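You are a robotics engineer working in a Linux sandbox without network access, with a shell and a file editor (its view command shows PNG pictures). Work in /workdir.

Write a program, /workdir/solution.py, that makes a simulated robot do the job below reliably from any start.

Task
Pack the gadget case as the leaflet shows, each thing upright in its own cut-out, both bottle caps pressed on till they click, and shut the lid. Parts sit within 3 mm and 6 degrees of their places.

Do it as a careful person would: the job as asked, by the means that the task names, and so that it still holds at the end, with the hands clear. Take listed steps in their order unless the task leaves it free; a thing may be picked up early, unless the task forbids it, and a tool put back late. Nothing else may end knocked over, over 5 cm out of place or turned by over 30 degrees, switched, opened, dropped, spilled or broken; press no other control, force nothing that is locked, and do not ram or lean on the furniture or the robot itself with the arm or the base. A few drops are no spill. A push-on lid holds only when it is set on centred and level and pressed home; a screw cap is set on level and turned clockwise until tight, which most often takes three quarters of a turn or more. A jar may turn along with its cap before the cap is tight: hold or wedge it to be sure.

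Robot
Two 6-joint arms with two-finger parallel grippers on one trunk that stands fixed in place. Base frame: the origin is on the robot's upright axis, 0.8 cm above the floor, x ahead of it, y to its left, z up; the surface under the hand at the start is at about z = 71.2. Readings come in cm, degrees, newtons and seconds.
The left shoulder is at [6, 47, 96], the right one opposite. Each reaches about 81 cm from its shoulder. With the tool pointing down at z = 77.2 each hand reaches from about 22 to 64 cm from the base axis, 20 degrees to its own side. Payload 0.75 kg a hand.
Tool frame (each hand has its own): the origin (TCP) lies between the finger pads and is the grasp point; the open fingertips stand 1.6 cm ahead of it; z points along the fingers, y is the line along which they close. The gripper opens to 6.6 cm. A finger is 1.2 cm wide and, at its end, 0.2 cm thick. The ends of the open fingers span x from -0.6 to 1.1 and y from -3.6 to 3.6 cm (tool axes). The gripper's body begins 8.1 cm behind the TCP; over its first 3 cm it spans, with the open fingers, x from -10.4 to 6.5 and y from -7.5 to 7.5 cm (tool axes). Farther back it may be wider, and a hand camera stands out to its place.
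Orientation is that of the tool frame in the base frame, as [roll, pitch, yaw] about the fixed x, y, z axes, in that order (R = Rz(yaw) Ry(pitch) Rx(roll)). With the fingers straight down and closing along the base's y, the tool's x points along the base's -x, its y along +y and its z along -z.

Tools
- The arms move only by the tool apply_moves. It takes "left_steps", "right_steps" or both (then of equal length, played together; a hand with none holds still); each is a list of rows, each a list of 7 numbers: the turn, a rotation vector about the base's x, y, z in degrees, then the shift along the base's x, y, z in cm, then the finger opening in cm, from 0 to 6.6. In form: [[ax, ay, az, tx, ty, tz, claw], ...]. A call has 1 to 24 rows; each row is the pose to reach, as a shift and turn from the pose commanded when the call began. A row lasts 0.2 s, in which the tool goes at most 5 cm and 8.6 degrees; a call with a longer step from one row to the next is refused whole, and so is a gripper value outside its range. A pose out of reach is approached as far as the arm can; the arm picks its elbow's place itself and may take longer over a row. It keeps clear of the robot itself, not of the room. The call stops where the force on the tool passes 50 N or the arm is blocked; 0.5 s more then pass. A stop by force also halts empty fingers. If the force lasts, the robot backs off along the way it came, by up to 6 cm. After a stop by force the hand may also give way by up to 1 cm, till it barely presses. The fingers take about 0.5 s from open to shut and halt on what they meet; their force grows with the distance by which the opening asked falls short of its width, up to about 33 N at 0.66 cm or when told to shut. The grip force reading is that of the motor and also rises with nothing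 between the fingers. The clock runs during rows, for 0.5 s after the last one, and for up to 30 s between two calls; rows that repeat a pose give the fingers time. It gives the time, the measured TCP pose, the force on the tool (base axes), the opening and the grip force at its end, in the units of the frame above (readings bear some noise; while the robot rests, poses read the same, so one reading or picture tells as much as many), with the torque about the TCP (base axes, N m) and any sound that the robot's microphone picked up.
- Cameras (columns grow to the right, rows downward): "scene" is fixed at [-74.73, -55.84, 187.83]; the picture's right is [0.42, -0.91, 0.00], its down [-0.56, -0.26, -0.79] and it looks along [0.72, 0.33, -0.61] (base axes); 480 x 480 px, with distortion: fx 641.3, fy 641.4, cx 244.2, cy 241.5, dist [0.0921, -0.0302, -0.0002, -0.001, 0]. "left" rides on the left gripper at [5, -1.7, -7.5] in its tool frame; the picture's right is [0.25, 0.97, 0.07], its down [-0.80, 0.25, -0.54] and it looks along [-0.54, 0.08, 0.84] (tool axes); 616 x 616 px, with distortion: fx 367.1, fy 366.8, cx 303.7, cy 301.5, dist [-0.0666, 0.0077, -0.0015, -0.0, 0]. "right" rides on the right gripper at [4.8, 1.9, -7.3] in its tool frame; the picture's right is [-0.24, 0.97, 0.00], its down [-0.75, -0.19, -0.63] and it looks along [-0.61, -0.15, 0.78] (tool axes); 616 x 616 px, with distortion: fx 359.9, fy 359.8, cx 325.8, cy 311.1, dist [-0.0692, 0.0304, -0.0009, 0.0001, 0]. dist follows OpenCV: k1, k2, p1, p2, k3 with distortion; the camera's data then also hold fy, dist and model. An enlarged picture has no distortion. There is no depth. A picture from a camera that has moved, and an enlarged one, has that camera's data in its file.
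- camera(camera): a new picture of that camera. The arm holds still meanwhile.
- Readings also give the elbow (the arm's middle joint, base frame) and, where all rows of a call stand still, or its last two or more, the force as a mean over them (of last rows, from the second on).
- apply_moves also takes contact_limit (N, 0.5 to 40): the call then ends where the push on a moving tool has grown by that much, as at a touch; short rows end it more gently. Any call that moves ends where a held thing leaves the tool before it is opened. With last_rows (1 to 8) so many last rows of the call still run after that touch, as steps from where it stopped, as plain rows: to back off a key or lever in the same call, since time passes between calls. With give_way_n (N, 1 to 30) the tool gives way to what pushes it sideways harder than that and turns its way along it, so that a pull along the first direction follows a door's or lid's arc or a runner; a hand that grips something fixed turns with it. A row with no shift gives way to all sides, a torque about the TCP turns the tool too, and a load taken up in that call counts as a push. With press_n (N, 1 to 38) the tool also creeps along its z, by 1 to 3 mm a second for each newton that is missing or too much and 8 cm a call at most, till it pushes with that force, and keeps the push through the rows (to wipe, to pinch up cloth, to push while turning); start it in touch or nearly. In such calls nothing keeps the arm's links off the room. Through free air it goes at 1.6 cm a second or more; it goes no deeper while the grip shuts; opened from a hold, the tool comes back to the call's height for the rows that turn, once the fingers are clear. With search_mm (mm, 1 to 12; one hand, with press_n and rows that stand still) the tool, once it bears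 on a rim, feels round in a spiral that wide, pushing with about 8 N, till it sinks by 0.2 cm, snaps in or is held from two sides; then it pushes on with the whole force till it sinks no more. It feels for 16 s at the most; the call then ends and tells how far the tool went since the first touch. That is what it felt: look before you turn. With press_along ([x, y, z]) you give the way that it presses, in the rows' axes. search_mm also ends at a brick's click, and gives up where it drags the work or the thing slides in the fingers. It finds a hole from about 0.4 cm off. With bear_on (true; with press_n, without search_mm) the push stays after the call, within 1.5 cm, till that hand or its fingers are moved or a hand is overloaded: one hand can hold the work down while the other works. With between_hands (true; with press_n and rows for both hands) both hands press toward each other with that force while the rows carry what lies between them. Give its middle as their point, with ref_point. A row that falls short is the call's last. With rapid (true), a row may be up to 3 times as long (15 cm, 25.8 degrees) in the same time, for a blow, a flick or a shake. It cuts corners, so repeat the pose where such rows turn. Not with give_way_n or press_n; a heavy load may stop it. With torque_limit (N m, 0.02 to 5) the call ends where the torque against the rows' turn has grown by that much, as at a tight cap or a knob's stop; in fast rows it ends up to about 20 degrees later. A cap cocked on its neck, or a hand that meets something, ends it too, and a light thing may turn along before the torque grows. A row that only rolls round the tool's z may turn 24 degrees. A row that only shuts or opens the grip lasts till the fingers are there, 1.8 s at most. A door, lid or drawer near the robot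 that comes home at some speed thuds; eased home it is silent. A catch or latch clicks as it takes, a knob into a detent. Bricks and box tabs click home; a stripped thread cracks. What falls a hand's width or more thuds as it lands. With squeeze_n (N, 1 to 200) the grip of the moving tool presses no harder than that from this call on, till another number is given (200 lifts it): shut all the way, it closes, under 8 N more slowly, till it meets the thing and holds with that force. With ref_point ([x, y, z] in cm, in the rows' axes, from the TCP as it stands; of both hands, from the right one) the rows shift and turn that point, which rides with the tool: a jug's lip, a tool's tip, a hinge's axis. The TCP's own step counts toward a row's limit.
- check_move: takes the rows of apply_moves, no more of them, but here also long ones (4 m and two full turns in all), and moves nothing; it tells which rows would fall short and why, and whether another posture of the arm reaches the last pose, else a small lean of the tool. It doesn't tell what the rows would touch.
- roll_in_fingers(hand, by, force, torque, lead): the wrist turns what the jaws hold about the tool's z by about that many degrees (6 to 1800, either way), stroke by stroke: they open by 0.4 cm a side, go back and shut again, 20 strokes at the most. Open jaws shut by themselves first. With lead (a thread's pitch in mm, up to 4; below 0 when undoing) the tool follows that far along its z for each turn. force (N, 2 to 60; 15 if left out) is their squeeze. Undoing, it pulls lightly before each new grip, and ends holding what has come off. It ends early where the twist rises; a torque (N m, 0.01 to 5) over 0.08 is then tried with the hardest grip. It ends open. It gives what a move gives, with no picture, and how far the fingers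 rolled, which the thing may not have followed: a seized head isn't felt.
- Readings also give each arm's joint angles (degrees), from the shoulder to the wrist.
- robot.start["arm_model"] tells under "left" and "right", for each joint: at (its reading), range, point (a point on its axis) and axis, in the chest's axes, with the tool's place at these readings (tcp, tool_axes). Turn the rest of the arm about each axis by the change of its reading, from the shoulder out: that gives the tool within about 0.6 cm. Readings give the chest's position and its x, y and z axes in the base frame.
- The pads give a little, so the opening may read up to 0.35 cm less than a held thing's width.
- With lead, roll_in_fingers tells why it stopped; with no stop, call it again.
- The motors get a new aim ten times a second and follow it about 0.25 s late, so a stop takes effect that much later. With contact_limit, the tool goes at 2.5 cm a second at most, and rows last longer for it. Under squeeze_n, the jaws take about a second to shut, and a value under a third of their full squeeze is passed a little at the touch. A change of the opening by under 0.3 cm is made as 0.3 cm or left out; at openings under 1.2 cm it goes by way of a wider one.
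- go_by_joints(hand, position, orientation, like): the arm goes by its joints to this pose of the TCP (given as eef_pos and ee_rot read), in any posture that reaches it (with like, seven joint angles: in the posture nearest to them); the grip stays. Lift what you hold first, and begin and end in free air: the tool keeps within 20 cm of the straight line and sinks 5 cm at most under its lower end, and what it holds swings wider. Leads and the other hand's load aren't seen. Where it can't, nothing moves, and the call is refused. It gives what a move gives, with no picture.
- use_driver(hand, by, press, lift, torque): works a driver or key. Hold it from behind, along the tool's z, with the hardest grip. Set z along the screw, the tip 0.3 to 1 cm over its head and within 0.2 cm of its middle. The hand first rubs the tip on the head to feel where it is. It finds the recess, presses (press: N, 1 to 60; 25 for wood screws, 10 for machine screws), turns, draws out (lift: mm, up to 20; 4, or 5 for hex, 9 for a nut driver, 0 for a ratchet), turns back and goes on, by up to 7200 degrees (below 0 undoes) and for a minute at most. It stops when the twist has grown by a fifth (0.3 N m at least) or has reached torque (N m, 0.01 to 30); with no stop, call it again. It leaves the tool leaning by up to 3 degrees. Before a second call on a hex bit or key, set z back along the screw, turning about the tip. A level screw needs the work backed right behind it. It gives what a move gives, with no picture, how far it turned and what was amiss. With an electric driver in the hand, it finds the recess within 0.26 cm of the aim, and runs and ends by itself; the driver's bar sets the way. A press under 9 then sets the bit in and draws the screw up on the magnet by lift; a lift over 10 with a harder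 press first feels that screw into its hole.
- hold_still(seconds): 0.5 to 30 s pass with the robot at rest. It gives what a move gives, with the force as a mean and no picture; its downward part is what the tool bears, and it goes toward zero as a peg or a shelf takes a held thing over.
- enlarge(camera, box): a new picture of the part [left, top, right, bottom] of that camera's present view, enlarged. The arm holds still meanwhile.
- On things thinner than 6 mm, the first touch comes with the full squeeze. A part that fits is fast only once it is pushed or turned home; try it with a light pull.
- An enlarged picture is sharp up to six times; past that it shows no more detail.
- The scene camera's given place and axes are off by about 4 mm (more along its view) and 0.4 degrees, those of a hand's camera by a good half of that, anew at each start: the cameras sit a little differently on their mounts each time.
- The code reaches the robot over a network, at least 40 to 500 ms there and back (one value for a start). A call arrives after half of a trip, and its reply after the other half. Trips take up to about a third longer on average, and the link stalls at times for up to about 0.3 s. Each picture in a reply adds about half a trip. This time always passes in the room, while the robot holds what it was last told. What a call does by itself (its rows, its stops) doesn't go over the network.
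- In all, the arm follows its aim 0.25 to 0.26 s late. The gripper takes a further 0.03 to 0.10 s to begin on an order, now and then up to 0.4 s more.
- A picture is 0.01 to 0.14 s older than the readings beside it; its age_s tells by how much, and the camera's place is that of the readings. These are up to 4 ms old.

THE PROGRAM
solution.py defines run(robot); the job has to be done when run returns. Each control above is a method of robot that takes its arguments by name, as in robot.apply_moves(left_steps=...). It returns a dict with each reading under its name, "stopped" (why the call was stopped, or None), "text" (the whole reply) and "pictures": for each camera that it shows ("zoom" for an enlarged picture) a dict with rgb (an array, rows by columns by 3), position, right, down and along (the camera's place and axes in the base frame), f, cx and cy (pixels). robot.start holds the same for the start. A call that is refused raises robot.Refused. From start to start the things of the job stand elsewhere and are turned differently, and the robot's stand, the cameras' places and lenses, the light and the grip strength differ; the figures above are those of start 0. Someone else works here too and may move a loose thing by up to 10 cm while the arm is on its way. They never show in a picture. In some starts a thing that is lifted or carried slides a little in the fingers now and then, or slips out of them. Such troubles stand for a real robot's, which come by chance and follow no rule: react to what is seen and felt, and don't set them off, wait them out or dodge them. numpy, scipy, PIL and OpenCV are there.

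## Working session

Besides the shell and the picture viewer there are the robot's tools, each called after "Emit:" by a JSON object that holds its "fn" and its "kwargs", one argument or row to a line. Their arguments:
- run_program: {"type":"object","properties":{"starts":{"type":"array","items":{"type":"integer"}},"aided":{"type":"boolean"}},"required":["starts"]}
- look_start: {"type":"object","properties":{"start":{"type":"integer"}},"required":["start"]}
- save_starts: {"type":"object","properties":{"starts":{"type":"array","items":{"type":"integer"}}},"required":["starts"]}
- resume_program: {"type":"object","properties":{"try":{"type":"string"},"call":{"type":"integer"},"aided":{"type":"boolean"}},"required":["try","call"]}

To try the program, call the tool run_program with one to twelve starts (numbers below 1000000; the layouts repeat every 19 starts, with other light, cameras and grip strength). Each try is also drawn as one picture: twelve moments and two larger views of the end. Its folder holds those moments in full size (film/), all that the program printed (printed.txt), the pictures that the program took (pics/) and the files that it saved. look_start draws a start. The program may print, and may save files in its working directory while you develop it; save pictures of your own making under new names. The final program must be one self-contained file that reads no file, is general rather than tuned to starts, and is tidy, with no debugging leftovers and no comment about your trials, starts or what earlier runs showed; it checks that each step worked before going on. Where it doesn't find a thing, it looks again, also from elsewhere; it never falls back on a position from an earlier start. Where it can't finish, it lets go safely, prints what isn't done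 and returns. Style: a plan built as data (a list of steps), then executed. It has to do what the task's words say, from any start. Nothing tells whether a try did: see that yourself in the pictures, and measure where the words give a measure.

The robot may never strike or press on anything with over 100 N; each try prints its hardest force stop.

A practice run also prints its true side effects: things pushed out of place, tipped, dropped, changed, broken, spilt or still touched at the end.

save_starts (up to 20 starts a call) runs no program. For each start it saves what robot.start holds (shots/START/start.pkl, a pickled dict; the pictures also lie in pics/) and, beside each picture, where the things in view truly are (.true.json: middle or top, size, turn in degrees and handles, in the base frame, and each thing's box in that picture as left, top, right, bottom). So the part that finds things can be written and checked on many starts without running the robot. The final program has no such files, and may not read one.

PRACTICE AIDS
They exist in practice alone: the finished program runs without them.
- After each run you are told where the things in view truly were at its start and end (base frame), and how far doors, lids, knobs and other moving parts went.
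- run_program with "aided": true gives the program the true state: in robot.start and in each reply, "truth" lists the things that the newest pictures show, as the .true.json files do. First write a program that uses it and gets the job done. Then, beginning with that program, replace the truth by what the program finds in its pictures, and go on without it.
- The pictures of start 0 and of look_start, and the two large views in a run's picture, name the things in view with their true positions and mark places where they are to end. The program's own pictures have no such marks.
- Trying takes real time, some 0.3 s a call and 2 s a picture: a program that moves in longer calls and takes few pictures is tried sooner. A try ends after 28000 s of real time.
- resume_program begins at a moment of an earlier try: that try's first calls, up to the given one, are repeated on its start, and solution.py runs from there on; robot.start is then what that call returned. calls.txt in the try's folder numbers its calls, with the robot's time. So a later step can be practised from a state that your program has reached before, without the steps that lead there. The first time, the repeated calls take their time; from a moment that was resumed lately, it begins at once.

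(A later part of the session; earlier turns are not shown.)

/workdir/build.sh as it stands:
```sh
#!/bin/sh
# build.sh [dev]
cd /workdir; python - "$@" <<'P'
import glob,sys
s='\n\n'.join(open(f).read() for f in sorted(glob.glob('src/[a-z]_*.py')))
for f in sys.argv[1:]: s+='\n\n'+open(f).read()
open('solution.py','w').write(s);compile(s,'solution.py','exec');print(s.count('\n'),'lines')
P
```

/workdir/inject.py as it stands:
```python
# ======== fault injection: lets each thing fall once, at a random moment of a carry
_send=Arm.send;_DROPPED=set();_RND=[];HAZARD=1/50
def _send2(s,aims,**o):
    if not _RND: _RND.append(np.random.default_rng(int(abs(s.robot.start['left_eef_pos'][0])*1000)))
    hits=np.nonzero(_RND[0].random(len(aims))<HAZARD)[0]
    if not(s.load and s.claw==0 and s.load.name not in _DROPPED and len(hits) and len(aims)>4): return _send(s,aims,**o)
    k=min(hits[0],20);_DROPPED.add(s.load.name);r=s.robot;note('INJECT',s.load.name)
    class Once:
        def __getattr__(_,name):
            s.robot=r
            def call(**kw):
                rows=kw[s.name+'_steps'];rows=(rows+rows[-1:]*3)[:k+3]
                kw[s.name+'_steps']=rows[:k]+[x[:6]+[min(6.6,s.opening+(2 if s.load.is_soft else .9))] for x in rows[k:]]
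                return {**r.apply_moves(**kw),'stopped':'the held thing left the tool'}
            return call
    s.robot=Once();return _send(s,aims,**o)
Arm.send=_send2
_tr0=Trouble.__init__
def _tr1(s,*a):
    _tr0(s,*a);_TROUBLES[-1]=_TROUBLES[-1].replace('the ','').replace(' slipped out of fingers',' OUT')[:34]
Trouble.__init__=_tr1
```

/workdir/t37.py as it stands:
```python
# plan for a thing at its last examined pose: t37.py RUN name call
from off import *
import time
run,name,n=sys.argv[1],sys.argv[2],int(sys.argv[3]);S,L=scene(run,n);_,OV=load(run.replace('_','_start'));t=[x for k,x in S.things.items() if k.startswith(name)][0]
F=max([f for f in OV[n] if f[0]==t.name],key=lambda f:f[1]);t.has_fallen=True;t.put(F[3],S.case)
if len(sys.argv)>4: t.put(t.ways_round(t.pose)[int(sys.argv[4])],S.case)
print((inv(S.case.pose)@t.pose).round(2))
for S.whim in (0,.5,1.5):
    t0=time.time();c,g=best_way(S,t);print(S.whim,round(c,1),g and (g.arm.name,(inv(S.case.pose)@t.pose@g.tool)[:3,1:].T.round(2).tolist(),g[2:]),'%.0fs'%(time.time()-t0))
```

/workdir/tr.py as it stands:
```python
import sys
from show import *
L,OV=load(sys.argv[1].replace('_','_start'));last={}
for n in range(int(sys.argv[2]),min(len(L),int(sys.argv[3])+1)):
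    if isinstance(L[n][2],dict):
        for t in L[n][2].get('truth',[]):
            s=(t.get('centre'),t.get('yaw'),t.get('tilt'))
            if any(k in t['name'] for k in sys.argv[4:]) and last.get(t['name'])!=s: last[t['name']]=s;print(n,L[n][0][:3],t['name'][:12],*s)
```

```bash
cd /workdir && cat src/d_arm.py
```

```text
# ---------------------------------------------------------------- the arms

UPPER_ARM, ELBOW_BEND, FOREARM, HAND = 30.585, 11.227, 30., 19.974
JOINT_RANGE = np.array([(-170, -100, 21, -170, 5, -172), (170, 68.5, 170, 170, 122, 172)])
FINGERS_DOWN = pose(pitch=180)
WIDE_OPEN = 6.6
# The ball (x, y, z, radius) that fills the bracket on the back of the hand.
BRACKET = (-8, 0, -12.7, 3.6)
# How far readings are apt to be off. Joints: offsets, give per N m, play (degrees);
# then twists of the shoulder's stand and of the camera's mount.
ERROR_SIZES = np.r_[0.6, 1, 1, 2, 2, 2, 0, 0.2, 0.3, 1.5, 1.5, 2, 0, 0, 0, 0.4, 0.4, 0.4,
                    0.4, 0.4, 0.4, 0.005, 0.005, 0, 0.08, 0.08, 0.08, 0.004, 0.004, 0.004]


class Linkage:
    """An arm's geometry, both as it is read and as it truly stands."""

    def __init__(self, side, mount):
        self.side, self.mount = side, mount
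        self.shoulder = pose(6, 47 * side, 96)
        self.errors = np.zeros(len(ERROR_SIZES))

    def frames(self, q):
        """The frames at the six joints, then the tool's."""
        waist = self.shoulder @ pose(yaw=-self.side * q[0])
        upper = waist @ pose(pitch=q[1] + ELBOW_BEND)
        elbow = upper @ pose(z=UPPER_ARM, pitch=q[2] - ELBOW_BEND)
        roll = elbow @ pose(z=FOREARM, yaw=-self.side * q[3])
        wrist = roll @ pose(pitch=q[4])
        hand = wrist @ pose(yaw=-self.side * q[5])
        return np.array([waist, upper, elbow, roll, wrist, hand, hand @ pose(z=HAND)])

    def screws(self, frames):
        """The twist of a turn by one radian, a column for each joint."""
        axes = frames[range(6), :3, [2, 1, 1, 2, 1, 2]]
        axes[[0, 3, 5]] *= -self.side
        return np.c_[np.cross(frames[:6, :3, 3], axes), axes].T

    def gravity(self, q):
        """The torque of the arm's weight on each joint, in N m."""
        frames = self.frames(q)
        at = frames[:, :3, 3]
        centres = np.array([(at[1] + 2 * at[2]) / 3, (at[2] + at[3]) / 2,
                            moved(frames[6], np.array([-1.5, 0, -11]))])
        masses = (np.arange(6) <= np.c_[[1, 2, 5]]) * np.c_[[0.8, 0.75, 0.85]]
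        screws = self.screws(frames)
        rise = screws[2] + centres[:, 1:2] * screws[3] - centres[:, :1] * screws[4]
        return -0.0981 * (masses * rise).sum(0)

    def angles(self, tool):
        """The joint angles for a pose of the tool (or for many), stretched out if it is too far."""
        x, y, z = np.moveaxis((tool - self.shoulder)[..., :3, 3] - HAND * tool[..., :3, 2], -1, 0)
        span = np.clip(np.sqrt(x * x + y * y + z * z), 5, UPPER_ARM + FOREARM - 1e-3)
        waist, dip = np.arctan2(y, x), np.arctan2(np.hypot(x, y), z)
        up, down = (np.arccos((a * a + span * span - b * b) / (2 * a * span))
                    for a, b in ((UPPER_ARM, FOREARM), (FOREARM, UPPER_ARM)))
        (cw, sw), (cd, sd) = ((np.cos(a), np.sin(a)) for a in (waist, dip + down))
        x, y, z = np.moveaxis(tool[..., :3, :3], (-2, -1), (0, 1))
        x, y = cw * x + sw * y, cw * y - sw * x
        x, z = cd * x - sd * z, sd * x + cd * z
        q = [-self.side * waist, dip - up, up + down, -self.side * np.arctan2(y[2], x[2]),
             np.arccos(np.clip(z[2], -1, 1)), -self.side * np.arctan2(z[1], -z[0])]
        return np.degrees(np.stack(q, -1)) + (0, -ELBOW_BEND, ELBOW_BEND, 0, 0, 0)

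    def bending(self, q):
        """How the joints' errors add to their readings."""
        torque = self.gravity(q)
        return np.c_[np.eye(6), np.diag(torque), np.diag(np.tanh(torque * (1, 1, 1, 20, 20, 100)))]

    def stand(self):
        return self.shoulder @ twist(self.errors[18:24]) @ inv(self.shoulder)

    def true_frames(self, q):
        return self.stand() @ self.frames(q + self.bending(q) @ self.errors[:18])

    def camera(self, q):
        return self.true_frames(q)[6] @ self.mount @ twist(self.errors[24:])

    def camera_rates(self, q):
        """The camera's twist for each of the errors."""
        return np.c_[self.screws(self.true_frames(q)) @ np.radians(self.bending(q)),
                     adjoint(self.shoulder), adjoint(self.camera(q))]

    def solve_roughly(self, tools):
        return self.angles(inv(self.stand()) @ tools) - self.errors[:6]

    def solve(self, tool):
        """The readings at which the tool truly has this pose."""
        q = self.solve_roughly(tool)
        return q - self.bending(q)[:, 6:] @ self.errors[6:18]


def leeway(q):
    """The least angle by which a joint stays within its range."""
    return np.minimum(q - JOINT_RANGE[0], JOINT_RANGE[1] - q).min(-1)


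def eased(count):
    """Shares of a way that starts and ends gently."""
    share = np.arange(1, count + 1) / count
    return share * share * (3 - 2 * share)


class Arm(Linkage):
    """Drives an arm, making up for the sag and the friction of its joints."""

    GIVE = np.array([0.3, 0.154, 0.16, 0.9, 0.7, 0])
    PUSH_SHARE = np.array([1, 1.55, 1.55, 0.8, 0.8, 1])
    FRICTION = np.array([0.27, 0.2, 0.4, 0.12, 0.08, 0.28])
    LOAD_FRICTION = np.array([0, 0.068, 0, 0, 0, 0])

    def __init__(self, robot, name):
        super().__init__(1 if name == "left" else -1, None)
        self.robot, self.name = robot, name
        self.claw, self.push, self.heard_click = WIDE_OPEN, 0., False
        self.load = self.hold = self.aim = self.partner = None
        self.read(robot.start)
        self.mount = inv(self.reading) @ told_pose(robot.start["pictures"][name])

    @property
    def pose(self):
        return self.true_frames(self.q)[6]

    def read(self, reply):
        self.reading = pose(*reply[self.name + "_eef_pos"], *reply[self.name + "_ee_rot"][::-1])
        self.q = self.angles(self.reading)
        self.opening, self.force = reply[self.name + "_grip_width"], reply[self.name + "_wrist_force"]
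        self.heard_click |= any(sound in str(reply.get("heard")) for sound in ("click", "snap"))

    def take_aim(self, rise):
        """Gives the motors a known aim a little above the tool, for rows count from their aim."""
        aim = raised(self.reading, rise)
        self.aim, self.push = np.clip(self.angles(aim), *JOINT_RANGE), 0.
        aim = self.frames(self.aim)[6]
        self.read(self.robot.go_by_joints(
            hand=self.name, position=aim[:3, 3].tolist(), like=np.insert(self.aim, 2, 0).tolist(),
            orientation=Rotation.from_matrix(aim[:3, :3]).as_euler("xyz", degrees=True).tolist()))

    def send(self, aims, **options):
        """Plays one row for each aim of the joints."""
        before, rows = self.frames(self.aim)[6], []
        for aim in aims:
            tool = self.frames(aim)[6]
            turn = np.degrees(untwist(tool @ inv(before))[3:])
            rows.append(np.r_[turn, (tool - before)[:3, 3], self.claw].round(5).tolist())
        reply = self.robot.apply_moves(**{self.name + "_steps": rows}, **options)
        self.read(reply)
        self.aim = aims[-1]
        fault = reply["stopped"] or "out of reach" in reply["text"] and "a pose was out of reach"
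        if self.load and (self.opening < 0.25 or "left the tool" in str(fault)):
            lost, self.load = self.load, None
            row = norm(np.subtract(aims, self.q), axis=1).argmin()
            lost.put(self.true_frames(aims[max(0, row - 3)])[6] @ lost.local)
            lost.put(None)
            lost.has_fallen = lost.was_dropped = True
            fault = f"the {lost.name} slipped out of the fingers"
        if fault:
            self.read(self.robot.apply_moves(**{self.name + "_steps": [[0] * 6 + [self.claw]] * 3}))
            self.take_aim(1.5)
            self.partner.take_aim(0.5)
            raise Trouble(fault)

    def torques(self, q, push):
        """What the joints bear while the fingertips push down with so many newtons."""
        frames, force = self.frames(q), np.array([0, 0, push])
        wrench = np.r_[force, np.cross(moved(frames[6], Fingers.TIP), force)]
        return self.gravity(q) + self.PUSH_SHARE * (wrench @ self.screws(frames)) / 100

    def follow(self, path, push=0.):
        """Goes through these readings and ends with this push."""
        lead, aims = self.aim - self.q + self.GIVE * self.torques(self.q, self.push), [self.aim]
        pushes = np.linspace(self.push, push, len(path) + 1)[1:]
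        if push < self.push:
            pushes = np.maximum(push, self.push - 7 * np.arange(1, len(path) + 1))
        for last, q, self.push in zip((self.q, *path), path, pushes):
            torque = self.torques(q, self.push)
            band = self.FRICTION + self.LOAD_FRICTION * abs(torque)
            lead = np.clip(lead + 12 * (q - last), -band, band)
            aim = q - self.GIVE * torque + lead
            step = untwist(inv(self.frames(aims[-1])[6]) @ self.frames(aim)[6])
            aims.extend(np.linspace(aims[-1], aim, 2 + int(max(norm(step[:3]) / 4.6, norm(step[3:]) / 0.14)))[1:])
        for part in np.array_split(aims[1:] + aims[-1:], math.ceil(len(aims) / 24)):
            self.send(part)

    def bear_down(self, push):
        """Pushes down where the fingertips rest, and lets the push lean a little to all sides."""
        self.follow([self.q] * 2, push)
        turn = np.linspace(0, 3 * math.pi, 16)
        sway = 0.025 * push * np.sqrt(np.sin(turn / 3)) * np.exp(1j * turn)
        self.send([self.aim + (0, 0, 0, at.real, at.imag, 0) for at in sway])

    def pass_freely(self, path):
        """Goes through these readings, or back again if something is in the way."""
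        start, was_free = self.q, not self.push
        self.follow(path)
        if was_free and norm((self.pose - self.true_frames(path[-1])[6])[:3, 3]) > 1.2:
            self.follow(np.r_[path[::-1], [start]])
            raise Trouble(f"something is in the way of the {self.name} hand")

    def swing(self, goal):
        """Turns the joints evenly to these readings."""
        start = self.q
        tools = [self.frames(q)[6] for q in np.linspace(start, goal, 11)]
        steps = np.array([untwist(inv(a) @ b) for a, b in zip(tools, tools[1:])])
        rows = 15 * max(norm(steps[:, :3], axis=1).max() / 3.3, norm(steps[:, 3:], axis=1).max() / 0.115)
        legs = 1 + int(rows / 20)
        for end in np.linspace(start, goal, legs + 1)[1:]:
            self.pass_freely(self.q + np.outer(eased(3 + int(rows / legs)), end - self.q))

    def glide(self, *goals, speed=8., push=0.):
        """Takes the tool straight to one pose after the other, at so many cm a second."""
        tools = []
        for start, goal in zip((self.pose, *goals), goals):
            way = untwist(inv(start) @ goal)
            rows = 3 + int(max(5 * norm(way[:3]) / speed, 16 * norm(way[3:])))
            tools.extend(start @ twist(np.outer(eased(rows), way)))
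        if push:
            self.follow(self.path(tools), push)
        else:
            self.pass_freely(self.path(tools))

    def path(self, tools):
        """The readings for these poses of the tool."""
        path = np.array([self.solve(tool) for tool in tools])
        if leeway(path[-1]) < -1:
            raise Trouble(f"the {self.name} arm does not reach")
        return path

    def open(self, opening):
        self.claw = float(min(opening, WIDE_OPEN))
        self.send([self.aim] * 4)

    def shut(self, squeeze):
        self.claw = 0.
        self.send([self.aim] * 4, squeeze_n=squeeze)

    def view_of(self, picture, camera):
        """A view without the part that the fingers fill."""
        view = View(picture, camera)
        view.cover(self.camera(self.q) @ inv(self.mount), Fingers(self.opening).solids, int(picture["f"] / 70))
        view.arm, view.q = self, self.q
        return view

    def look(self):
        return self.view_of(self.robot.camera(camera=self.name)["pictures"][self.name], self.camera(self.q))

    def zoom(self, view, points):
        """An enlarged view of the part of the present one that shows these points."""
        middle, radius = cv2.minEnclosingCircle(np.float32(view.project(np.eye(4), points)))
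        half = min(radius + 25, len(view.rgb) / 2)
        middle = np.clip(middle, half, len(view.rgb) - half)
        box = np.r_[middle - half, middle + half].astype(int).tolist()
        picture = self.robot.enlarge(camera=self.name, box=box)["pictures"]["zoom"]
        return self.view_of(picture, view.camera @ inv(view.told) @ told_pose(picture))

    def balls(self, opening):
        """Centres and radii of balls that fill the hand, in the tool's frame."""
        balls = [(*self.mount[:3, 3], 1.8), BRACKET, (-5, 0, -13.5, 3.1),
                 (0, 0, -12.5, 3.8), (0, 0, -16, 3.8), (0, 0, -20, 4.5)]
        balls += [(x, y, -9.6, 1.8) for x in (-1.2, 0.8) for y in np.linspace(-6.4, 6.4, 9)]
        for solid in Fingers(opening).solids:
            sections = solid.points.reshape(-1, 4, 3)[:, [0, 1, 3, 2]]
            sections = np.concatenate([sections, (sections + np.roll(sections, 1, 1))[:, ::2] / 2], 1)
            for a, b in zip(sections, sections[1:]):
                count = 12 if len(sections) == 2 else 3
                balls += [(*point, 0) for point in np.linspace(a, b, count).reshape(-1, 3)]
        return np.array(balls)

    def bulk(self):
        """The balls of the hand as it is now, with those of its load."""
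        balls = self.balls(self.opening)
        return np.r_[balls, skin(self.load, self.load.local)] if self.load else balls

    def lowest(self, tool):
        balls = self.bulk()
        return (moved(tool, balls[:, :3])[:, 2] - balls[:, 3]).min()


class Calibration:
    """The arms' errors, the things' scale and the bed's height that suit all sightings best.

    An anchor is a place (x, y, yaw) where a body stood still while it was sighted."""

    def __init__(self, arms):
        self.arms = arms
        self.sizes = np.r_[0.03, 1.5, ERROR_SIZES, ERROR_SIZES]
        self.expected = np.r_[0.96, 72, 0 * ERROR_SIZES, 0 * ERROR_SIZES]
        self.values = self.expected.copy()
        self.sightings = []
        Body.scale = self.values[0]

    @property
    def bed(self):
        return self.values[1]

    def new_anchor(self, frame):
        place = np.r_[frame[:2, 3], heading(frame)]
        self.sizes = np.r_[self.sizes, 5, 5, 20]
        self.expected, self.values = np.r_[self.expected, place], np.r_[self.values, place]
        return len(self.values) - 3

    def anchored(self, anchor, height=0.):
        x, y, yaw = self.values[anchor:anchor + 3]
        return pose(x, y, self.bed + height, yaw)

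    def share(self, arm):
        first = 2 + self.arms.index(arm) * len(ERROR_SIZES)
        return slice(first, first + len(ERROR_SIZES))

    def add(self, view, body, fit, anchor, height=0.):
        """Takes in the fit of a level body that stands so high over the bed."""
        arm, q = view.arm, view.q
        ray = (inv(fit.pose) @ view.camera)[:3, 3]
        error = 0.08 / body.size.max()
        jitter = (spread(fit.pose, 0.03, 0.1, arm.true_frames(q)[5])
                  + spread(fit.pose, 0.02, math.degrees(error)))
        jitter[:3, :3] += error ** 2 * np.outer(ray, ray)
        soften = inv(np.eye(6) + fit.information @ jitter)
        self.sightings.append((arm, q, inv(view.camera) @ fit.pose, Body.scale, anchor, height,
                               soften @ fit.information, soften @ fit.pull))

    def improve(self):
        normal = np.eye(len(self.values))
        slope = (self.expected - self.values) / np.maximum(self.sizes, 1e-9)
        for arm, q, sighted, scale, anchor, height, information, pull in self.sightings:
            place = self.anchored(anchor, height)
            foreseen = inv(arm.camera(q)) @ place
            foreseen[:3, 3] *= scale / Body.scale
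            miss = untwist(inv(sighted) @ foreseen)
            rates = np.zeros((6, len(self.values)))
            rates[:3, 0] = inv(foreseen)[:3, 3] / Body.scale
            rates[2, 1], rates[5, anchor + 2] = 1, math.radians(1)
            rates[:2, anchor:anchor + 2] = place[:2, :2].T
            rates[:, self.share(arm)] = -adjoint(inv(place)) @ arm.camera_rates(q)
            rates *= self.sizes
            trust = (1 + miss @ information @ miss / 20) ** -0.5
            normal += trust * rates.T @ information @ rates
            slope += trust * rates.T @ (pull - information @ miss)
        self.values = self.values + self.sizes * np.linalg.solve(normal, slope)
        Body.scale = self.values[0]
        for arm in self.arms:
            arm.errors = self.values[self.share(arm)]
```

```bash
cd /workdir && (time python t13.py "range(19)") 2>&1 | tail -24; for w in 0 1 2 3; do python t37.py 027_43 batt 122 $w; done
```

```text
Traceback (most recent call last):
  File "/workdir/t13.py", line 49, in <module>
    S=mk2(run%19);t0=time.time();P=Dry(S)
  File "/workdir/t13.py", line 19, in mk2
    S=Scene(type('R',(),dict(start=pickle.load(open(f'shots/{k}/start.pkl','rb')))));C=tpose(T['case']);Body.scale=T['case']['size'][0]/26.8;S.calibration.values[1]=C[2,3];S.case.put(C);S.lid.put(S.lid.opened(S.case,105),S.case)
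                                                                                                                                                                                                    ~~~~~~~~~~~~^^^^^^^^^^^^
  File "/workdir/src/b_bodies.py", line 233, in opened
    return case_pose @ pose(*self.HINGE * self.scale, pitch=angle)
           ~~~~~~~~~~^~~~~~~~~~~~~~~~~~~~~~~~~~~~~~~~~~~~~~~~~~~~~
ValueError: matmul: Input operand 0 does not have enough dimensions (has 0, gufunc core with signature (n?,k),(k,m?)->(n?,m?) requires 1)

real	0m0.536s
user	0m0.603s
sys	0m0.064s
[[ 1.    0.04 -0.   -4.02]
 [ 0.04 -0.95 -0.32  8.47]
 [-0.02  0.32 -0.95  3.17]
 [ 0.    0.    0.    1.  ]]
0 inf None 3s
0.5 30.7 ('left', [[0.38, -0.92, -0.05], [0.6, 0.29, -0.75], [-3.17, 7.93, 2.71]], (np.float64(5.3), 0.7, np.float64(2.8914207421403937))) 5s
1.5 25.3 ('left', [[-0.29, 0.95, -0.05], [0.64, 0.15, -0.75], [-4.13, 8.21, 3.34]], (np.float64(4.9), 0.7, np.float64(2.091194888763397))) 4s
[[-1.   -0.04 -0.   -4.02]
 [-0.04  0.95 -0.32  8.47]
 [ 0.02 -0.32 -0.95  3.17]
 [ 0.    0.    0.    1.  ]]
0 inf None 3s
0.5 25.3 ('left', [[0.27, -0.96, 0.08], [0.65, 0.12, -0.75], [-3.19, 8.12, 2.72]], (np.float64(4.9), 0.7, np.float64(1.8971748505562487))) 4s
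1.5 25.4 ('left', [[0.24, -0.96, 0.11], [0.66, 0.08, -0.74], [-3.27, 8.19, 2.88]], (np.float64(4.7), 0.7, np.float64(1.6413038307102426))) 4s
[[-1.    0.04  0.   -4.02]
 [-0.04 -0.95  0.32  7.73]
 [ 0.02  0.32  0.95  0.95]
 [ 0.    0.    0.    1.  ]]
0 6.0 ('left', [[-0.04, 0.99, -0.14], [-0.01, -0.14, -0.99], [-3.67, 8.49, 3.86]], (np.float64(4.0), 0.7, np.float64(1.0760328497538132))) 4s
0.5 7.0 ('left', [[-0.02, 1.0, -0.07], [-0.1, -0.08, -0.99], [-3.86, 8.4, 3.85]], (np.float64(4.0), 0.7, np.float64(1.444123126630287))) 4s
1.5 6.6 ('left', [[0.02, -0.99, 0.11], [-0.1, -0.11, -0.99], [-4.09, 8.44, 3.8]], (np.float64(4.0), 0.7, np.float64(1.2521768659570611))) 4s
[[ 1.   -0.04  0.   -4.02]
 [ 0.04  0.95  0.32  7.73]
 [-0.02 -0.32  0.95  0.95]
 [ 0.    0.    0.    1.  ]]
0 3.3 ('left', [[-0.06, 0.99, -0.15], [0.08, -0.15, -0.99], [-3.32, 8.56, 4.08]], (np.float64(4.0), 0.7, np.float64(0.9800766152962073))) 4s
0.5 5.3 ('left', [[-0.08, 0.99, -0.14], [0.16, -0.12, -0.98], [-5.09, 8.45, 4.01]], (np.float64(4.1), 0.7, np.float64(1.0814974564171016))) 4s
1.5 4.9 ('left', [[0.06, -0.98, 0.17], [0.08, -0.16, -0.98], [-4.38, 8.52, 4.03]], (np.float64(4.0), 0.7, np.float64(0.8904521478284799))) 4s
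```

```bash
cd /workdir && sed -i 's/S.lid.put(S.lid.opened(S.case,105),S.case)/S.lid.turn_to(S.case,105)/' t13.py
(python t13.py "range(0,19,2)" > tmp/d0.txt 2>&1 &  python t13.py "range(1,19,2)" > tmp/d1.txt 2>&1; wait); sleep 20; cat tmp/d0.txt tmp/d1.txt
```

```text
0 [51.  6.] 46s 26 fla:L25t mis:L5t ear:L20t mis:L5c mis:R45
2 [46.  5.] 28s 23 mis:R40
4 [47.  4.] 25s 23 
6 [50.  3.] 29s 24 blu:R40
8 [52. -7.] 30s 23 mis:R40
10 [46. -8.] 15s 21 
12 [49. -2.] 19s 22 
14 [43.  1.] 12s 19 
16 [45.  5.] 17s 22 
18 [46. 12.] 16s 22 
1 [43.  2.] 15s 20 
3 [ 41. -10.] 18s 23 
5 [46.  1.] 16s 20 
7 [46.  7.] 13s 21 
9 [46.  6.] 22s 22 
11 [49. 10.] 15s 22 
13 [47.  0.] 19s 20 ada:L40
15 [48.  1.] 18s 22 
17 [46.  4.] 23s 22 
```

```bash
cd /workdir && ./build.sh rec.py inject.py
```

```text
2288 lines
```

Emit:
{"fn": "run_program", "kwargs": {
  "starts": [48,49,50,51],
  "aided": true
}}

```text
start 48: the program ran to its end; ended at 5127 s after 1594 calls; force stops 0; side effects: pack torch on the floor; picture: runs/028_start48/film.png
truly, at the start (base frame, cm): gadget case middle [46.1, -8.2, 74.7], turned -94.0 degrees; foam insert middle [59.0, -38.3, 74.7], turned -85.0 degrees; mini battery bank middle [41.9, -32.0, 73.9], turned -33.0 degrees; folding charger middle [43.2, 12.2, 74.0], turned -70.0 degrees; fast charger middle [46.4, 30.5, 74.0], turned 17.0 degrees; travel mouse middle [55.7, 33.1, 74.1], turned 92.0 degrees; cologne bottle middle [55.6, 27.6, 75.9], turned -111.0 degrees; lip balm middle [49.7, -45.1, 75.9], turned -37.0 degrees; travel adaptor middle [50.1, -38.0, 75.3], turned 127.0 degrees; mini flashlight middle [37.2, 28.8, 76.0], turned -179.0 degrees; body mist bottle middle [48.6, 23.8, 75.7], turned 113.0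 degrees; earbud case middle [59.1, 16.0, 73.9], turned -166.0 degrees; card reader middle [43.3, -38.3, 73.8], turned -76.0 degrees; cable reel middle [40.6, 20.8, 73.9], turned -141.0 degrees; mint tin middle [51.8, 14.4, 73.8], turned -140.0 degrees; cologne cap middle [44.2, -42.4, 73.6], turned 47.0 degrees
truly, at the end (base frame, cm): gadget case middle [46.0, -8.2, 74.7], turned -94.0 degrees; foam insert middle [59.0, -38.3, 74.7], turned -85.0 degrees; mini battery bank middle [42.7, 0.4, 74.1], turned -94.0 degrees; folding charger middle [42.4, -5.2, 74.2], turned -94.0 degrees; fast charger middle [42.0, -10.0, 74.2], turned -94.0 degrees; travel mouse middle [41.5, -15.6, 74.3], turned -95.0 degrees; cologne bottle middle [51.6, 0.8, 76.0], turned -45.0 degrees; lip balm middle [49.7, -45.1, 75.9], turned -37.0 degrees; travel adaptor middle [50.9, -8.2, 75.4], turned 86.0 degrees; body mist bottle middle [50.3, -17.6, 75.9], turned 85.0 degrees; earbud case middle [59.1, 16.0, 73.9], turned -166.0 degrees; card reader middle [43.3, -38.3, 73.8], turned -76.0 degrees; cable reel middle [40.6, 20.8, 73.9], turned -141.0 degrees; mint tin middle [51.8, 14.4, 73.8], turned -140.0 degrees; cologne cap middle [44.2, -42.4, 73.6], turned 47.0 degrees; mist cap middle [45.1, -51.9, 73.6], turned 87.0 degrees
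Stopped because the flashlight is not to be found. Not done:
82 battery bank OUT | 167 fast charger OUT | 188 fast charger is not where it w | 278 mouse OUT | 349 mist bottle OUT | 441 cologne OUT | 517 flashlight OUT | 620 flashlight is not to be found | 708 flashlight is not to be found | 797 flashlight is not to be found | 898 flashlight is not to be found | 1009 flashlight is not to be found | 1118 flashlight is not to be found | 1227 flashlight is not to be found | 1315 flashlight is not to be found | 1403 flashlight is not to be found | 1504 flashlight is not to be found | 1592 flashlight is not to be found | 1592 flashlight is not to be found
calls 1595 pics 571 real 4417 cpu 1250 mem 817

start 49: the program ran to its end; ended at 321 s after 100 calls; force stops 0; side effects: pack mouse was dropped, not set down; picture: runs/028_start49/film.png
truly, at the start (base frame, cm): gadget case middle [48.6, 9.9, 75.1], turned -79.0 degrees; foam insert middle [62.0, -18.2, 75.1], turned 100.0 degrees; mini battery bank middle [43.0, -13.3, 74.3], turned 100.0 degrees; folding charger middle [34.8, 29.0, 74.4], turned -43.0 degrees; fast charger middle [38.0, 45.9, 74.4], turned -163.0 degrees; travel mouse middle [51.0, 49.1, 74.5], turned 141.0 degrees; cologne bottle middle [50.7, 40.7, 76.2], turned 131.0 degrees; lip balm middle [55.0, -25.4, 76.3], turned -136.0 degrees; travel adaptor middle [50.8, -21.8, 75.6], turned -128.0 degrees; mini flashlight middle [31.2, 44.2, 76.4], turned -168.0 degrees; body mist bottle middle [42.3, 39.2, 76.1], turned -27.0 degrees; earbud case middle [52.7, 32.0, 74.3], turned 100.0 degrees; card reader middle [44.3, -21.7, 74.1], turned 156.0 degrees; cable reel middle [31.1, 39.2, 74.2], turned -160.0 degrees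; mint tin middle [44.4, 31.0, 74.1], turned -173.0 degrees; cologne cap middle [43.0, -28.1, 74.0], turned -176.0 degrees
truly, at the end (base frame, cm): gadget case middle [48.6, 9.9, 75.1], turned -78.0 degrees; foam insert middle [62.0, -18.2, 75.1], turned 100.0 degrees; mini battery bank middle [43.0, -13.3, 74.3], turned 100.0 degrees; folding charger middle [34.8, 29.0, 74.4], turned -43.0 degrees; fast charger middle [38.0, 45.9, 74.4], turned -163.0 degrees; travel mouse middle [46.3, 1.4, 74.7], turned -80.0 degrees; cologne bottle middle [50.7, 40.7, 76.2], turned 131.0 degrees; lip balm middle [55.0, -25.4, 76.3], turned -136.0 degrees; travel adaptor middle [50.8, -21.8, 75.6], turned -128.0 degrees; mini flashlight middle [31.2, 44.2, 76.4], turned -168.0 degrees; body mist bottle middle [42.3, 39.2, 76.1], turned -27.0 degrees; earbud case middle [52.7, 32.0, 74.3], turned 100.0 degrees; card reader middle [44.3, -21.7, 74.1], turned 156.0 degrees; cable reel middle [31.1, 39.2, 74.2], turned -160.0 degrees; mint tin middle [44.4, 31.0, 74.1], turned -173.0 degrees; cologne cap middle [43.0, -28.1, 74.0], turned -176.0 degrees
Stopped because no arm can take the mouse to its place. Not done:
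81 mouse OUT | 97 no arm can take mouse to its pl | 97 no arm can take mouse to its pl | 97 no arm can take mouse to its pl | 97 no arm can take mouse to its pl | 97 no arm can take mouse to its pl | 97 no arm can take mouse to its pl | 97 no arm can take mouse to its pl | 97 no arm can take mouse to its pl | 97 no arm can take mouse to its pl | 97 no arm can take mouse to its pl | 97 no arm can take mouse to its pl | 97 no arm can take mouse to its pl
calls 101 pics 31 real 372 cpu 129 mem 651

start 50: the program ran to its end; ended at 2006 s after 778 calls; force stops 0; side effects: pack insert on the floor; pack balm on the floor; picture: runs/028_start50/film.png
truly, at the start (base frame, cm): gadget case middle [48.8, -1.5, 75.0], turned -90.0 degrees; foam insert middle [54.6, -31.8, 74.9], turned 78.0 degrees; mini battery bank middle [39.0, -21.6, 74.2], turned 30.0 degrees; folding charger middle [38.5, 21.6, 74.3], turned 177.0 degrees; fast charger middle [48.3, 39.7, 74.3], turned 14.0 degrees; travel mouse middle [58.8, 38.9, 74.4], turned -12.0 degrees; cologne bottle middle [58.5, 27.7, 76.1], turned -4.0 degrees; lip balm middle [43.1, -38.2, 76.2], turned -154.0 degrees; travel adaptor middle [45.3, -27.4, 75.5], turned -77.0 degrees; mini flashlight middle [36.7, 39.5, 76.3], turned 52.0 degrees; body mist bottle middle [49.7, 31.7, 76.0], turned 60.0 degrees; earbud case middle [54.8, 19.7, 74.2], turned 82.0 degrees; card reader middle [34.0, -31.3, 74.0], turned -30.0 degrees; cable reel middle [37.2, 31.5, 74.1], turned 119.0 degrees; mint tin middle [46.4, 21.2, 74.0], turned -157.0 degrees; cologne cap middle [36.9, -34.8, 73.8], turned -166.0 degrees
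truly, at the end (base frame, cm): gadget case middle [48.2, -1.9, 75.0], turned -89.0 degrees; foam insert middle [-12.7, -37.9, 2.6], turned -10.0 degrees; mini battery bank middle [43.9, 6.7, 74.3], turned -89.0 degrees; folding charger middle [44.1, 0.9, 74.4], turned -89.0 degrees; fast charger middle [44.1, -4.2, 74.4], turned -89.0 degrees; travel mouse middle [44.2, -10.0, 74.5], turned -88.0 degrees; cologne bottle middle [53.1, 7.9, 76.3], turned -65.0 degrees; travel adaptor middle [53.2, -1.5, 75.7], turned 91.0 degrees; mini flashlight middle [53.2, -6.2, 76.5], turned 165.0 degrees; body mist bottle middle [53.3, -11.1, 76.2], turned -89.0 degrees; earbud case middle [54.8, 19.7, 74.2], turned 82.0 degrees; card reader middle [34.0, -32.2, 74.0], turned -31.0 degrees; cable reel middle [37.2, 31.5, 74.1], turned 119.0 degrees; mint tin middle [46.4, 21.2, 74.0], turned -157.0 degrees; cologne cap middle [37.0, -34.7, 73.8], turned -166.0 degrees; mist cap middle [37.2, -42.9, 73.8], turned 99.0 degrees
Stopped because the lip balm has slid in the fingers. Not done:
77 folding charger OUT | 122 battery bank OUT | 151 battery bank OUT | 214 fast charger OUT | 264 mouse OUT | 346 mist bottle OUT | 397 mist bottle has slid in finger | 417 mist bottle OUT | 440 a pose was out of reach | 446 a pose was out of reach | 452 a pose was out of reach | 458 a pose was out of reach | 464 a pose was out of reach | 471 a pose was out of reach | 503 adaptor OUT | 585 flashlight OUT | 638 lip balm OUT | 729 insert OUT | 747 no arm can take lip balm to it | 747 no arm can take lip balm to it | 747 no arm can take lip balm to it | 747 no arm can take lip balm to it | 747 no arm can take lip balm to it | 747 no arm can take lip balm to it | 747 no arm can take lip balm to 
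calls 779 pics 220 real 1821 cpu 398 mem 777

start 51: the program ran to its end; ended at 4406 s after 1453 calls; force stops 0; side effects: pack torch was dropped, not set down; picture: runs/028_start51/film.png
truly, at the start (base frame, cm): gadget case middle [47.1, 0.0, 73.8], turned -94.0 degrees; foam insert middle [50.3, -32.3, 73.7], turned 83.0 degrees; mini battery bank middle [34.7, -21.1, 72.9], turned 89.0 degrees; folding charger middle [39.2, 21.6, 73.0], turned 84.0 degrees; fast charger middle [46.0, 38.4, 73.0], turned 105.0 degrees; travel mouse middle [57.8, 36.8, 73.1], turned -141.0 degrees; cologne bottle middle [55.3, 31.4, 75.0], turned -50.0 degrees; lip balm middle [39.9, -33.2, 75.0], turned 169.0 degrees; travel adaptor middle [40.0, 39.9, 74.3], turned -108.0 degrees; mini flashlight middle [41.6, -27.5, 75.1], turned -50.0 degrees; body mist bottle middle [46.9, 32.4, 74.8], turned 11.0 degrees; earbud case middle [57.0, 19.2, 72.9], turned 39.0 degrees; card reader middle [33.0, -29.2, 72.7], turned 49.0 degrees; cable reel middle [38.7, 28.6, 72.9], turned 178.0 degrees; mint tin middle [46.2, 23.5, 72.7], turned 104.0 degrees; cologne cap middle [32.4, -38.2, 72.6], turned -1.0 degrees
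truly, at the end (base frame, cm): gadget case middle [47.4, -0.2, 73.8], turned -94.0 degrees; foam insert middle [50.3, -32.3, 73.7], turned 83.0 degrees; mini battery bank middle [43.8, 8.8, 73.1], turned -94.0 degrees; folding charger middle [43.4, 3.0, 73.2], turned -94.0 degrees; fast charger middle [43.1, -2.3, 73.2], turned -94.0 degrees; travel mouse middle [42.7, -8.2, 73.3], turned -94.0 degrees; cologne bottle middle [53.3, 9.3, 75.1], turned 113.0 degrees; lip balm middle [39.9, -33.2, 75.0], turned 169.0 degrees; travel adaptor middle [40.0, 39.9, 74.3], turned -108.0 degrees; mini flashlight middle [52.2, -5.2, 75.3], turned -134.0 degrees; body mist bottle middle [52.0, -10.2, 75.0], turned 86.0 degrees; earbud case middle [57.0, 19.2, 72.9], turned 39.0 degrees; card reader middle [33.0, -29.2, 72.7], turned 49.0 degrees; cable reel middle [38.7, 28.6, 72.9], turned 178.0 degrees; mint tin middle [46.2, 23.5, 72.7], turned 104.0 degrees; cologne cap middle [32.4, -38.3, 72.6], turned -1.0 degrees
Stopped because the flashlight is not to be found. Not done:
72 battery bank OUT | 194 mouse OUT | 260 mist bottle OUT | 333 cologne OUT | 447 flashlight OUT | 539 flashlight is not to be found | 632 flashlight is not to be found | 725 flashlight is not to be found | 820 flashlight is not to be found | 932 flashlight is not to be found | 1016 flashlight is not to be found | 1102 flashlight is not to be found | 1190 flashlight is not to be found | 1276 flashlight is not to be found | 1363 flashlight is not to be found | 1450 flashlight is not to be found | 1450 flashlight is not to be found
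calls 1454 pics 527 real 3893 cpu 1122 mem 848
```

```bash
cd /workdir
cat n.sh; cat t35.py; ./n.sh 028_51 440 470 | cut -c1-170 | head -70; python tr.py 028_51 440 470 flash
```

```text
#!/bin/sh
# n.sh 011_4 from to [grep]
awk -F'[][]' -v a=$2 -v b=$3 '$2>=a && $2<=b' runs/$(echo $1|sed s/_/_start/)/notes.txt | grep -E "${4:-.}" | sed -E 's/ +/ /g; s/\[ /[/g; s/ \]/]/g; s/-0\.([] ])/0\1/g; s/([0-9])\.([] ])/\1\2/g; s/([^0-9])0\./\1./g; s/ fit v[0-9]+//; s/ miss//'
# offline search: t35.py RUN:name:firstcall ...
from off import *
import time
ims=[]
for a in sys.argv[1:]:
  run,name,first=a.split(':');first=int(first)
  for strike in (1,0):
    S,L=scene(run,first);t=[x for k,x in S.things.items() if k.startswith(name)][0]
    if t.local is not None: t.put(None)
    ns=[n for n in range(first,len(L)) if L[n][0]=='camera'][:3]
    V=[rview(S,L,n) for n in ns]
    A=sum(np.eye(3)-np.outer(d,d) for d in [v.camera[:3,:3]@(0,-.29,.957) for v in V]);b=sum((np.eye(3)-np.outer(d,d))@v.eye for v in V for d in [v.camera[:3,:3]@(0,-.29,.957)]);c=np.linalg.solve(A,b);c[2]=S.bed+Tray.FLOOR
    t.has_fallen=True;t0=time.time()
    if strike: S.strike_known(V)
    t1=time.time();res=[];st=S.settle
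    def settle(*a): r=st(*a);res.append((round(r[0],2),r[1][:3,3].round(1).tolist(),round(lean(r[1]))));return r
    S.settle=settle;S.examine=lambda t:None;S.find_fallen(t,V,c)
    print(run,name,strike,c[:2].round(),'%.0fs'%(time.time()-t1),[(float(a),*b) for a,*b in sorted(res)[::-1][:3]],flush=True)
    if strike: ims+=[cv2.resize(np.uint8(v.rgb*(1-(1-v.open[...,None])*[0,.6,.6])),(330,330))[::-1,::-1] for v in V]
mont(ims,3,'tmp/a.png')
[440] pa r [0 .11 .06] [.1 -.3 .1] F [2 1 2] w 3.98
[441] grip .0 -> 2.52 33.1
[441] PUT flashlight case [5.21 -4.89 .4] -90 depth 2.37
[442] pa r [.02 -.07 -.17] [.1 .1 .1] F [1 0 -4] w 2.52
[443] pa r [.04 .06 -.12] [.1 -.1 0] F [-5 -4 -1] w 2.52
[443] INJECT flashlight
[447] TROUBLE the flashlight slipped out of the fingers
[447] SEARCH flashlight
[448] pa r [.21 -.02 .37] [.2 -.3 .2] F [2 3 -2] w 6.59
[450] pa r [-.07 .15 -.05] [-.1 -.1 -.1] F [9 8 0] w 6.59
[452] pa r [-.01 .05 .02] [.1 .3 -.1] F [-12 -8 -3] w 6.59
[453] flashlight m.59 s12 [.02 .03 0] [-.2 .1 0]
[453] flashlight m.51 s12 [-.06 -.03 -.03] [.1 -.1 0]
[453] flashlight m.57 s12 [-.04 -.02 0] [0 .2 -.1]
[453] flashlight m.59 s12 [.04 .02 .01] [-.2 .1 0]
[453] flashlight m.51 s12 [-.02 -.03 -.02] [.5 -.5 .1]
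[453] flashlight m.56 s12 [-.01 .01 0] [-.1 -.2 0]
[453] flashlight m.48 s18 [.02 .09 -.05] [.1 .2 .1]
[453] flashlight m.37 s16 [-.08 -.1 -.03] [-.2 -.3 0]
[453] flashlight m.69 s17 [0 .14 .05] [-.1 .3 -.1]
[453] flashlight m.48 s18 [.02 .07 -.05] [.1 .2 .1]
[453] flashlight m.67 s17 [0 .12 .02] [-.2 .9 0]
[453] flashlight m.70 s17 [.03 .11 .04] [0 .3 0]
[453] flashlight m.21 s15 [-.08 .18 0] [-.3 -.3 .1]
[453] flashlight m.33 s10 [-.06 -.01 -.01] [.3 .4 0]
[453] flashlight m.31 s18 [-.06 -.09 -.11] [-.2 -2.7 0]
[453] flashlight m.25 s16 [-.07 .1 -.01] [-.3 0 0]
[453] flashlight m.43 s21 [-.06 -.07 -.03] [1 1.2 0]
[453] flashlight m.44 s19 [-.01 -.15 -.14] [-.2 -2.1 0]
[453] flashlight m.52 s27 [-.1 .03 -.03] [-.7 .1 -.1]
[453] flashlight m.56 s6 [.01 .02 0] [-.3 -.8 0]
[453] flashlight m.00 s0 [0 0 0] [0 0 0]
[453] flashlight m.55 s28 [-.04 -.01 -.05] [-.1 .1 -.1]
[453] flashlight m.56 s7 [.04 -.02 .04] [-.2 -.3 .1]
[453] flashlight m.00 s0 [0 0 0] [0 0 0]
[453] flashlight m.43 s26 [-.03 -.01 -.06] [-.1 -1.1 0]
[453] flashlight m.52 s10 [.01 .02 .05] [.1 1 0]
[453] flashlight m.00 s0 [0 0 0] [0 0 0]
[453] flashlight m.44 s26 [.02 .1 -.06] [-.1 -.8 0]
[453] flashlight m.59 s9 [0 .03 .06] [-.3 1 0]
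[453] flashlight m.00 s0 [0 0 0] [0 0 0]
[453] flashlight m.39 s21 [.03 .02 -.03] [.6 -.2 -.1]
[453] flashlight m.46 s5 [.2 .08 .33] [-.1 .3 .4]
[453] flashlight m.00 s0 [0 0 0] [0 0 0]
[453] flashlight m.40 s19 [-.06 -.02 -.12] [.2 0 -.2]
[453] flashlight m.56 s4 [0 -.01 0] [0 .4 0]
[453] flashlight m.00 s0 [0 0 0] [0 0 0]
[453] case m.57 s111 [-.04 -.16 0] [-.2 -.1 -.3]
[453] case m.57 s112 [-.04 -.17 -.01] [0 -.2 -.2]
[453] case m.60 s130 [-.12 -.17 .08] [-.1 .1 -.1]
[453] case m.61 s130 [-.12 -.19 .12] [-.3 0 -.1]
[453] case m.67 s162 [-.09 -.16 .06] [-.1 .1 -.1]
[453] case m.68 s162 [-.08 -.17 .09] [-.2 .1 -.1]
[453] lid m.78 s90 [-.08 -.25 .13] [.4 -.5 .1]
[453] lid m.89 s90 [-.07 -.22 .02] [.2 -1.9 0]
[453] lid m.66 s89 [-.08 -.19 .04] [-.2 -.2 0]
[453] lid m.82 s90 [-.08 -.18 -.02] [.2 -2 0]
[453] lid m.72 s34 [-.09 -.15 -.03] [0 -.1 -.5]
[453] lid m.79 s34 [-.12 -.21 .12] [.3 -.7 -.6]
[453] lip balm m.00 s0 [0 0 0] [0 0 0]
[453] lip balm m.00 s0 [0 0 0] [0 0 0]
[453] lip balm m.00 s0 [0 0 0] [0 0 0]
[453] lip balm m.00 s0 [0 0 0] [0 0 0]
[453] lip balm m.00 s0 [0 0 0] [0 0 0]
[453] lip balm m.00 s0 [0 0 0] [0 0 0]
[453] adaptor m.00 s0 [0 0 0] [0 0 0]
[453] adaptor m.00 s0 [0 0 0] [0 0 0]
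[453] adaptor m.00 s0 [0 0 0] [0 0 0]
[453] adaptor m.00 s0 [0 0 0] [0 0 0]
[453] adaptor m.90 s25 [.23 .03 -.04] [0 .1 -.2]
440 app mini flashli [41.6, -27.5, 75.1] -50.0 0
441 app mini flashli [41.5, -27.5, 75.1] -50.0 1
442 app mini flashli [41.5, -27.6, 84.1] -50.0 1
443 app mini flashli [49.5, -17.4, 84.1] -95.0 7
444 app mini flashli [52.2, -5.2, 75.3] -134.0 0
```

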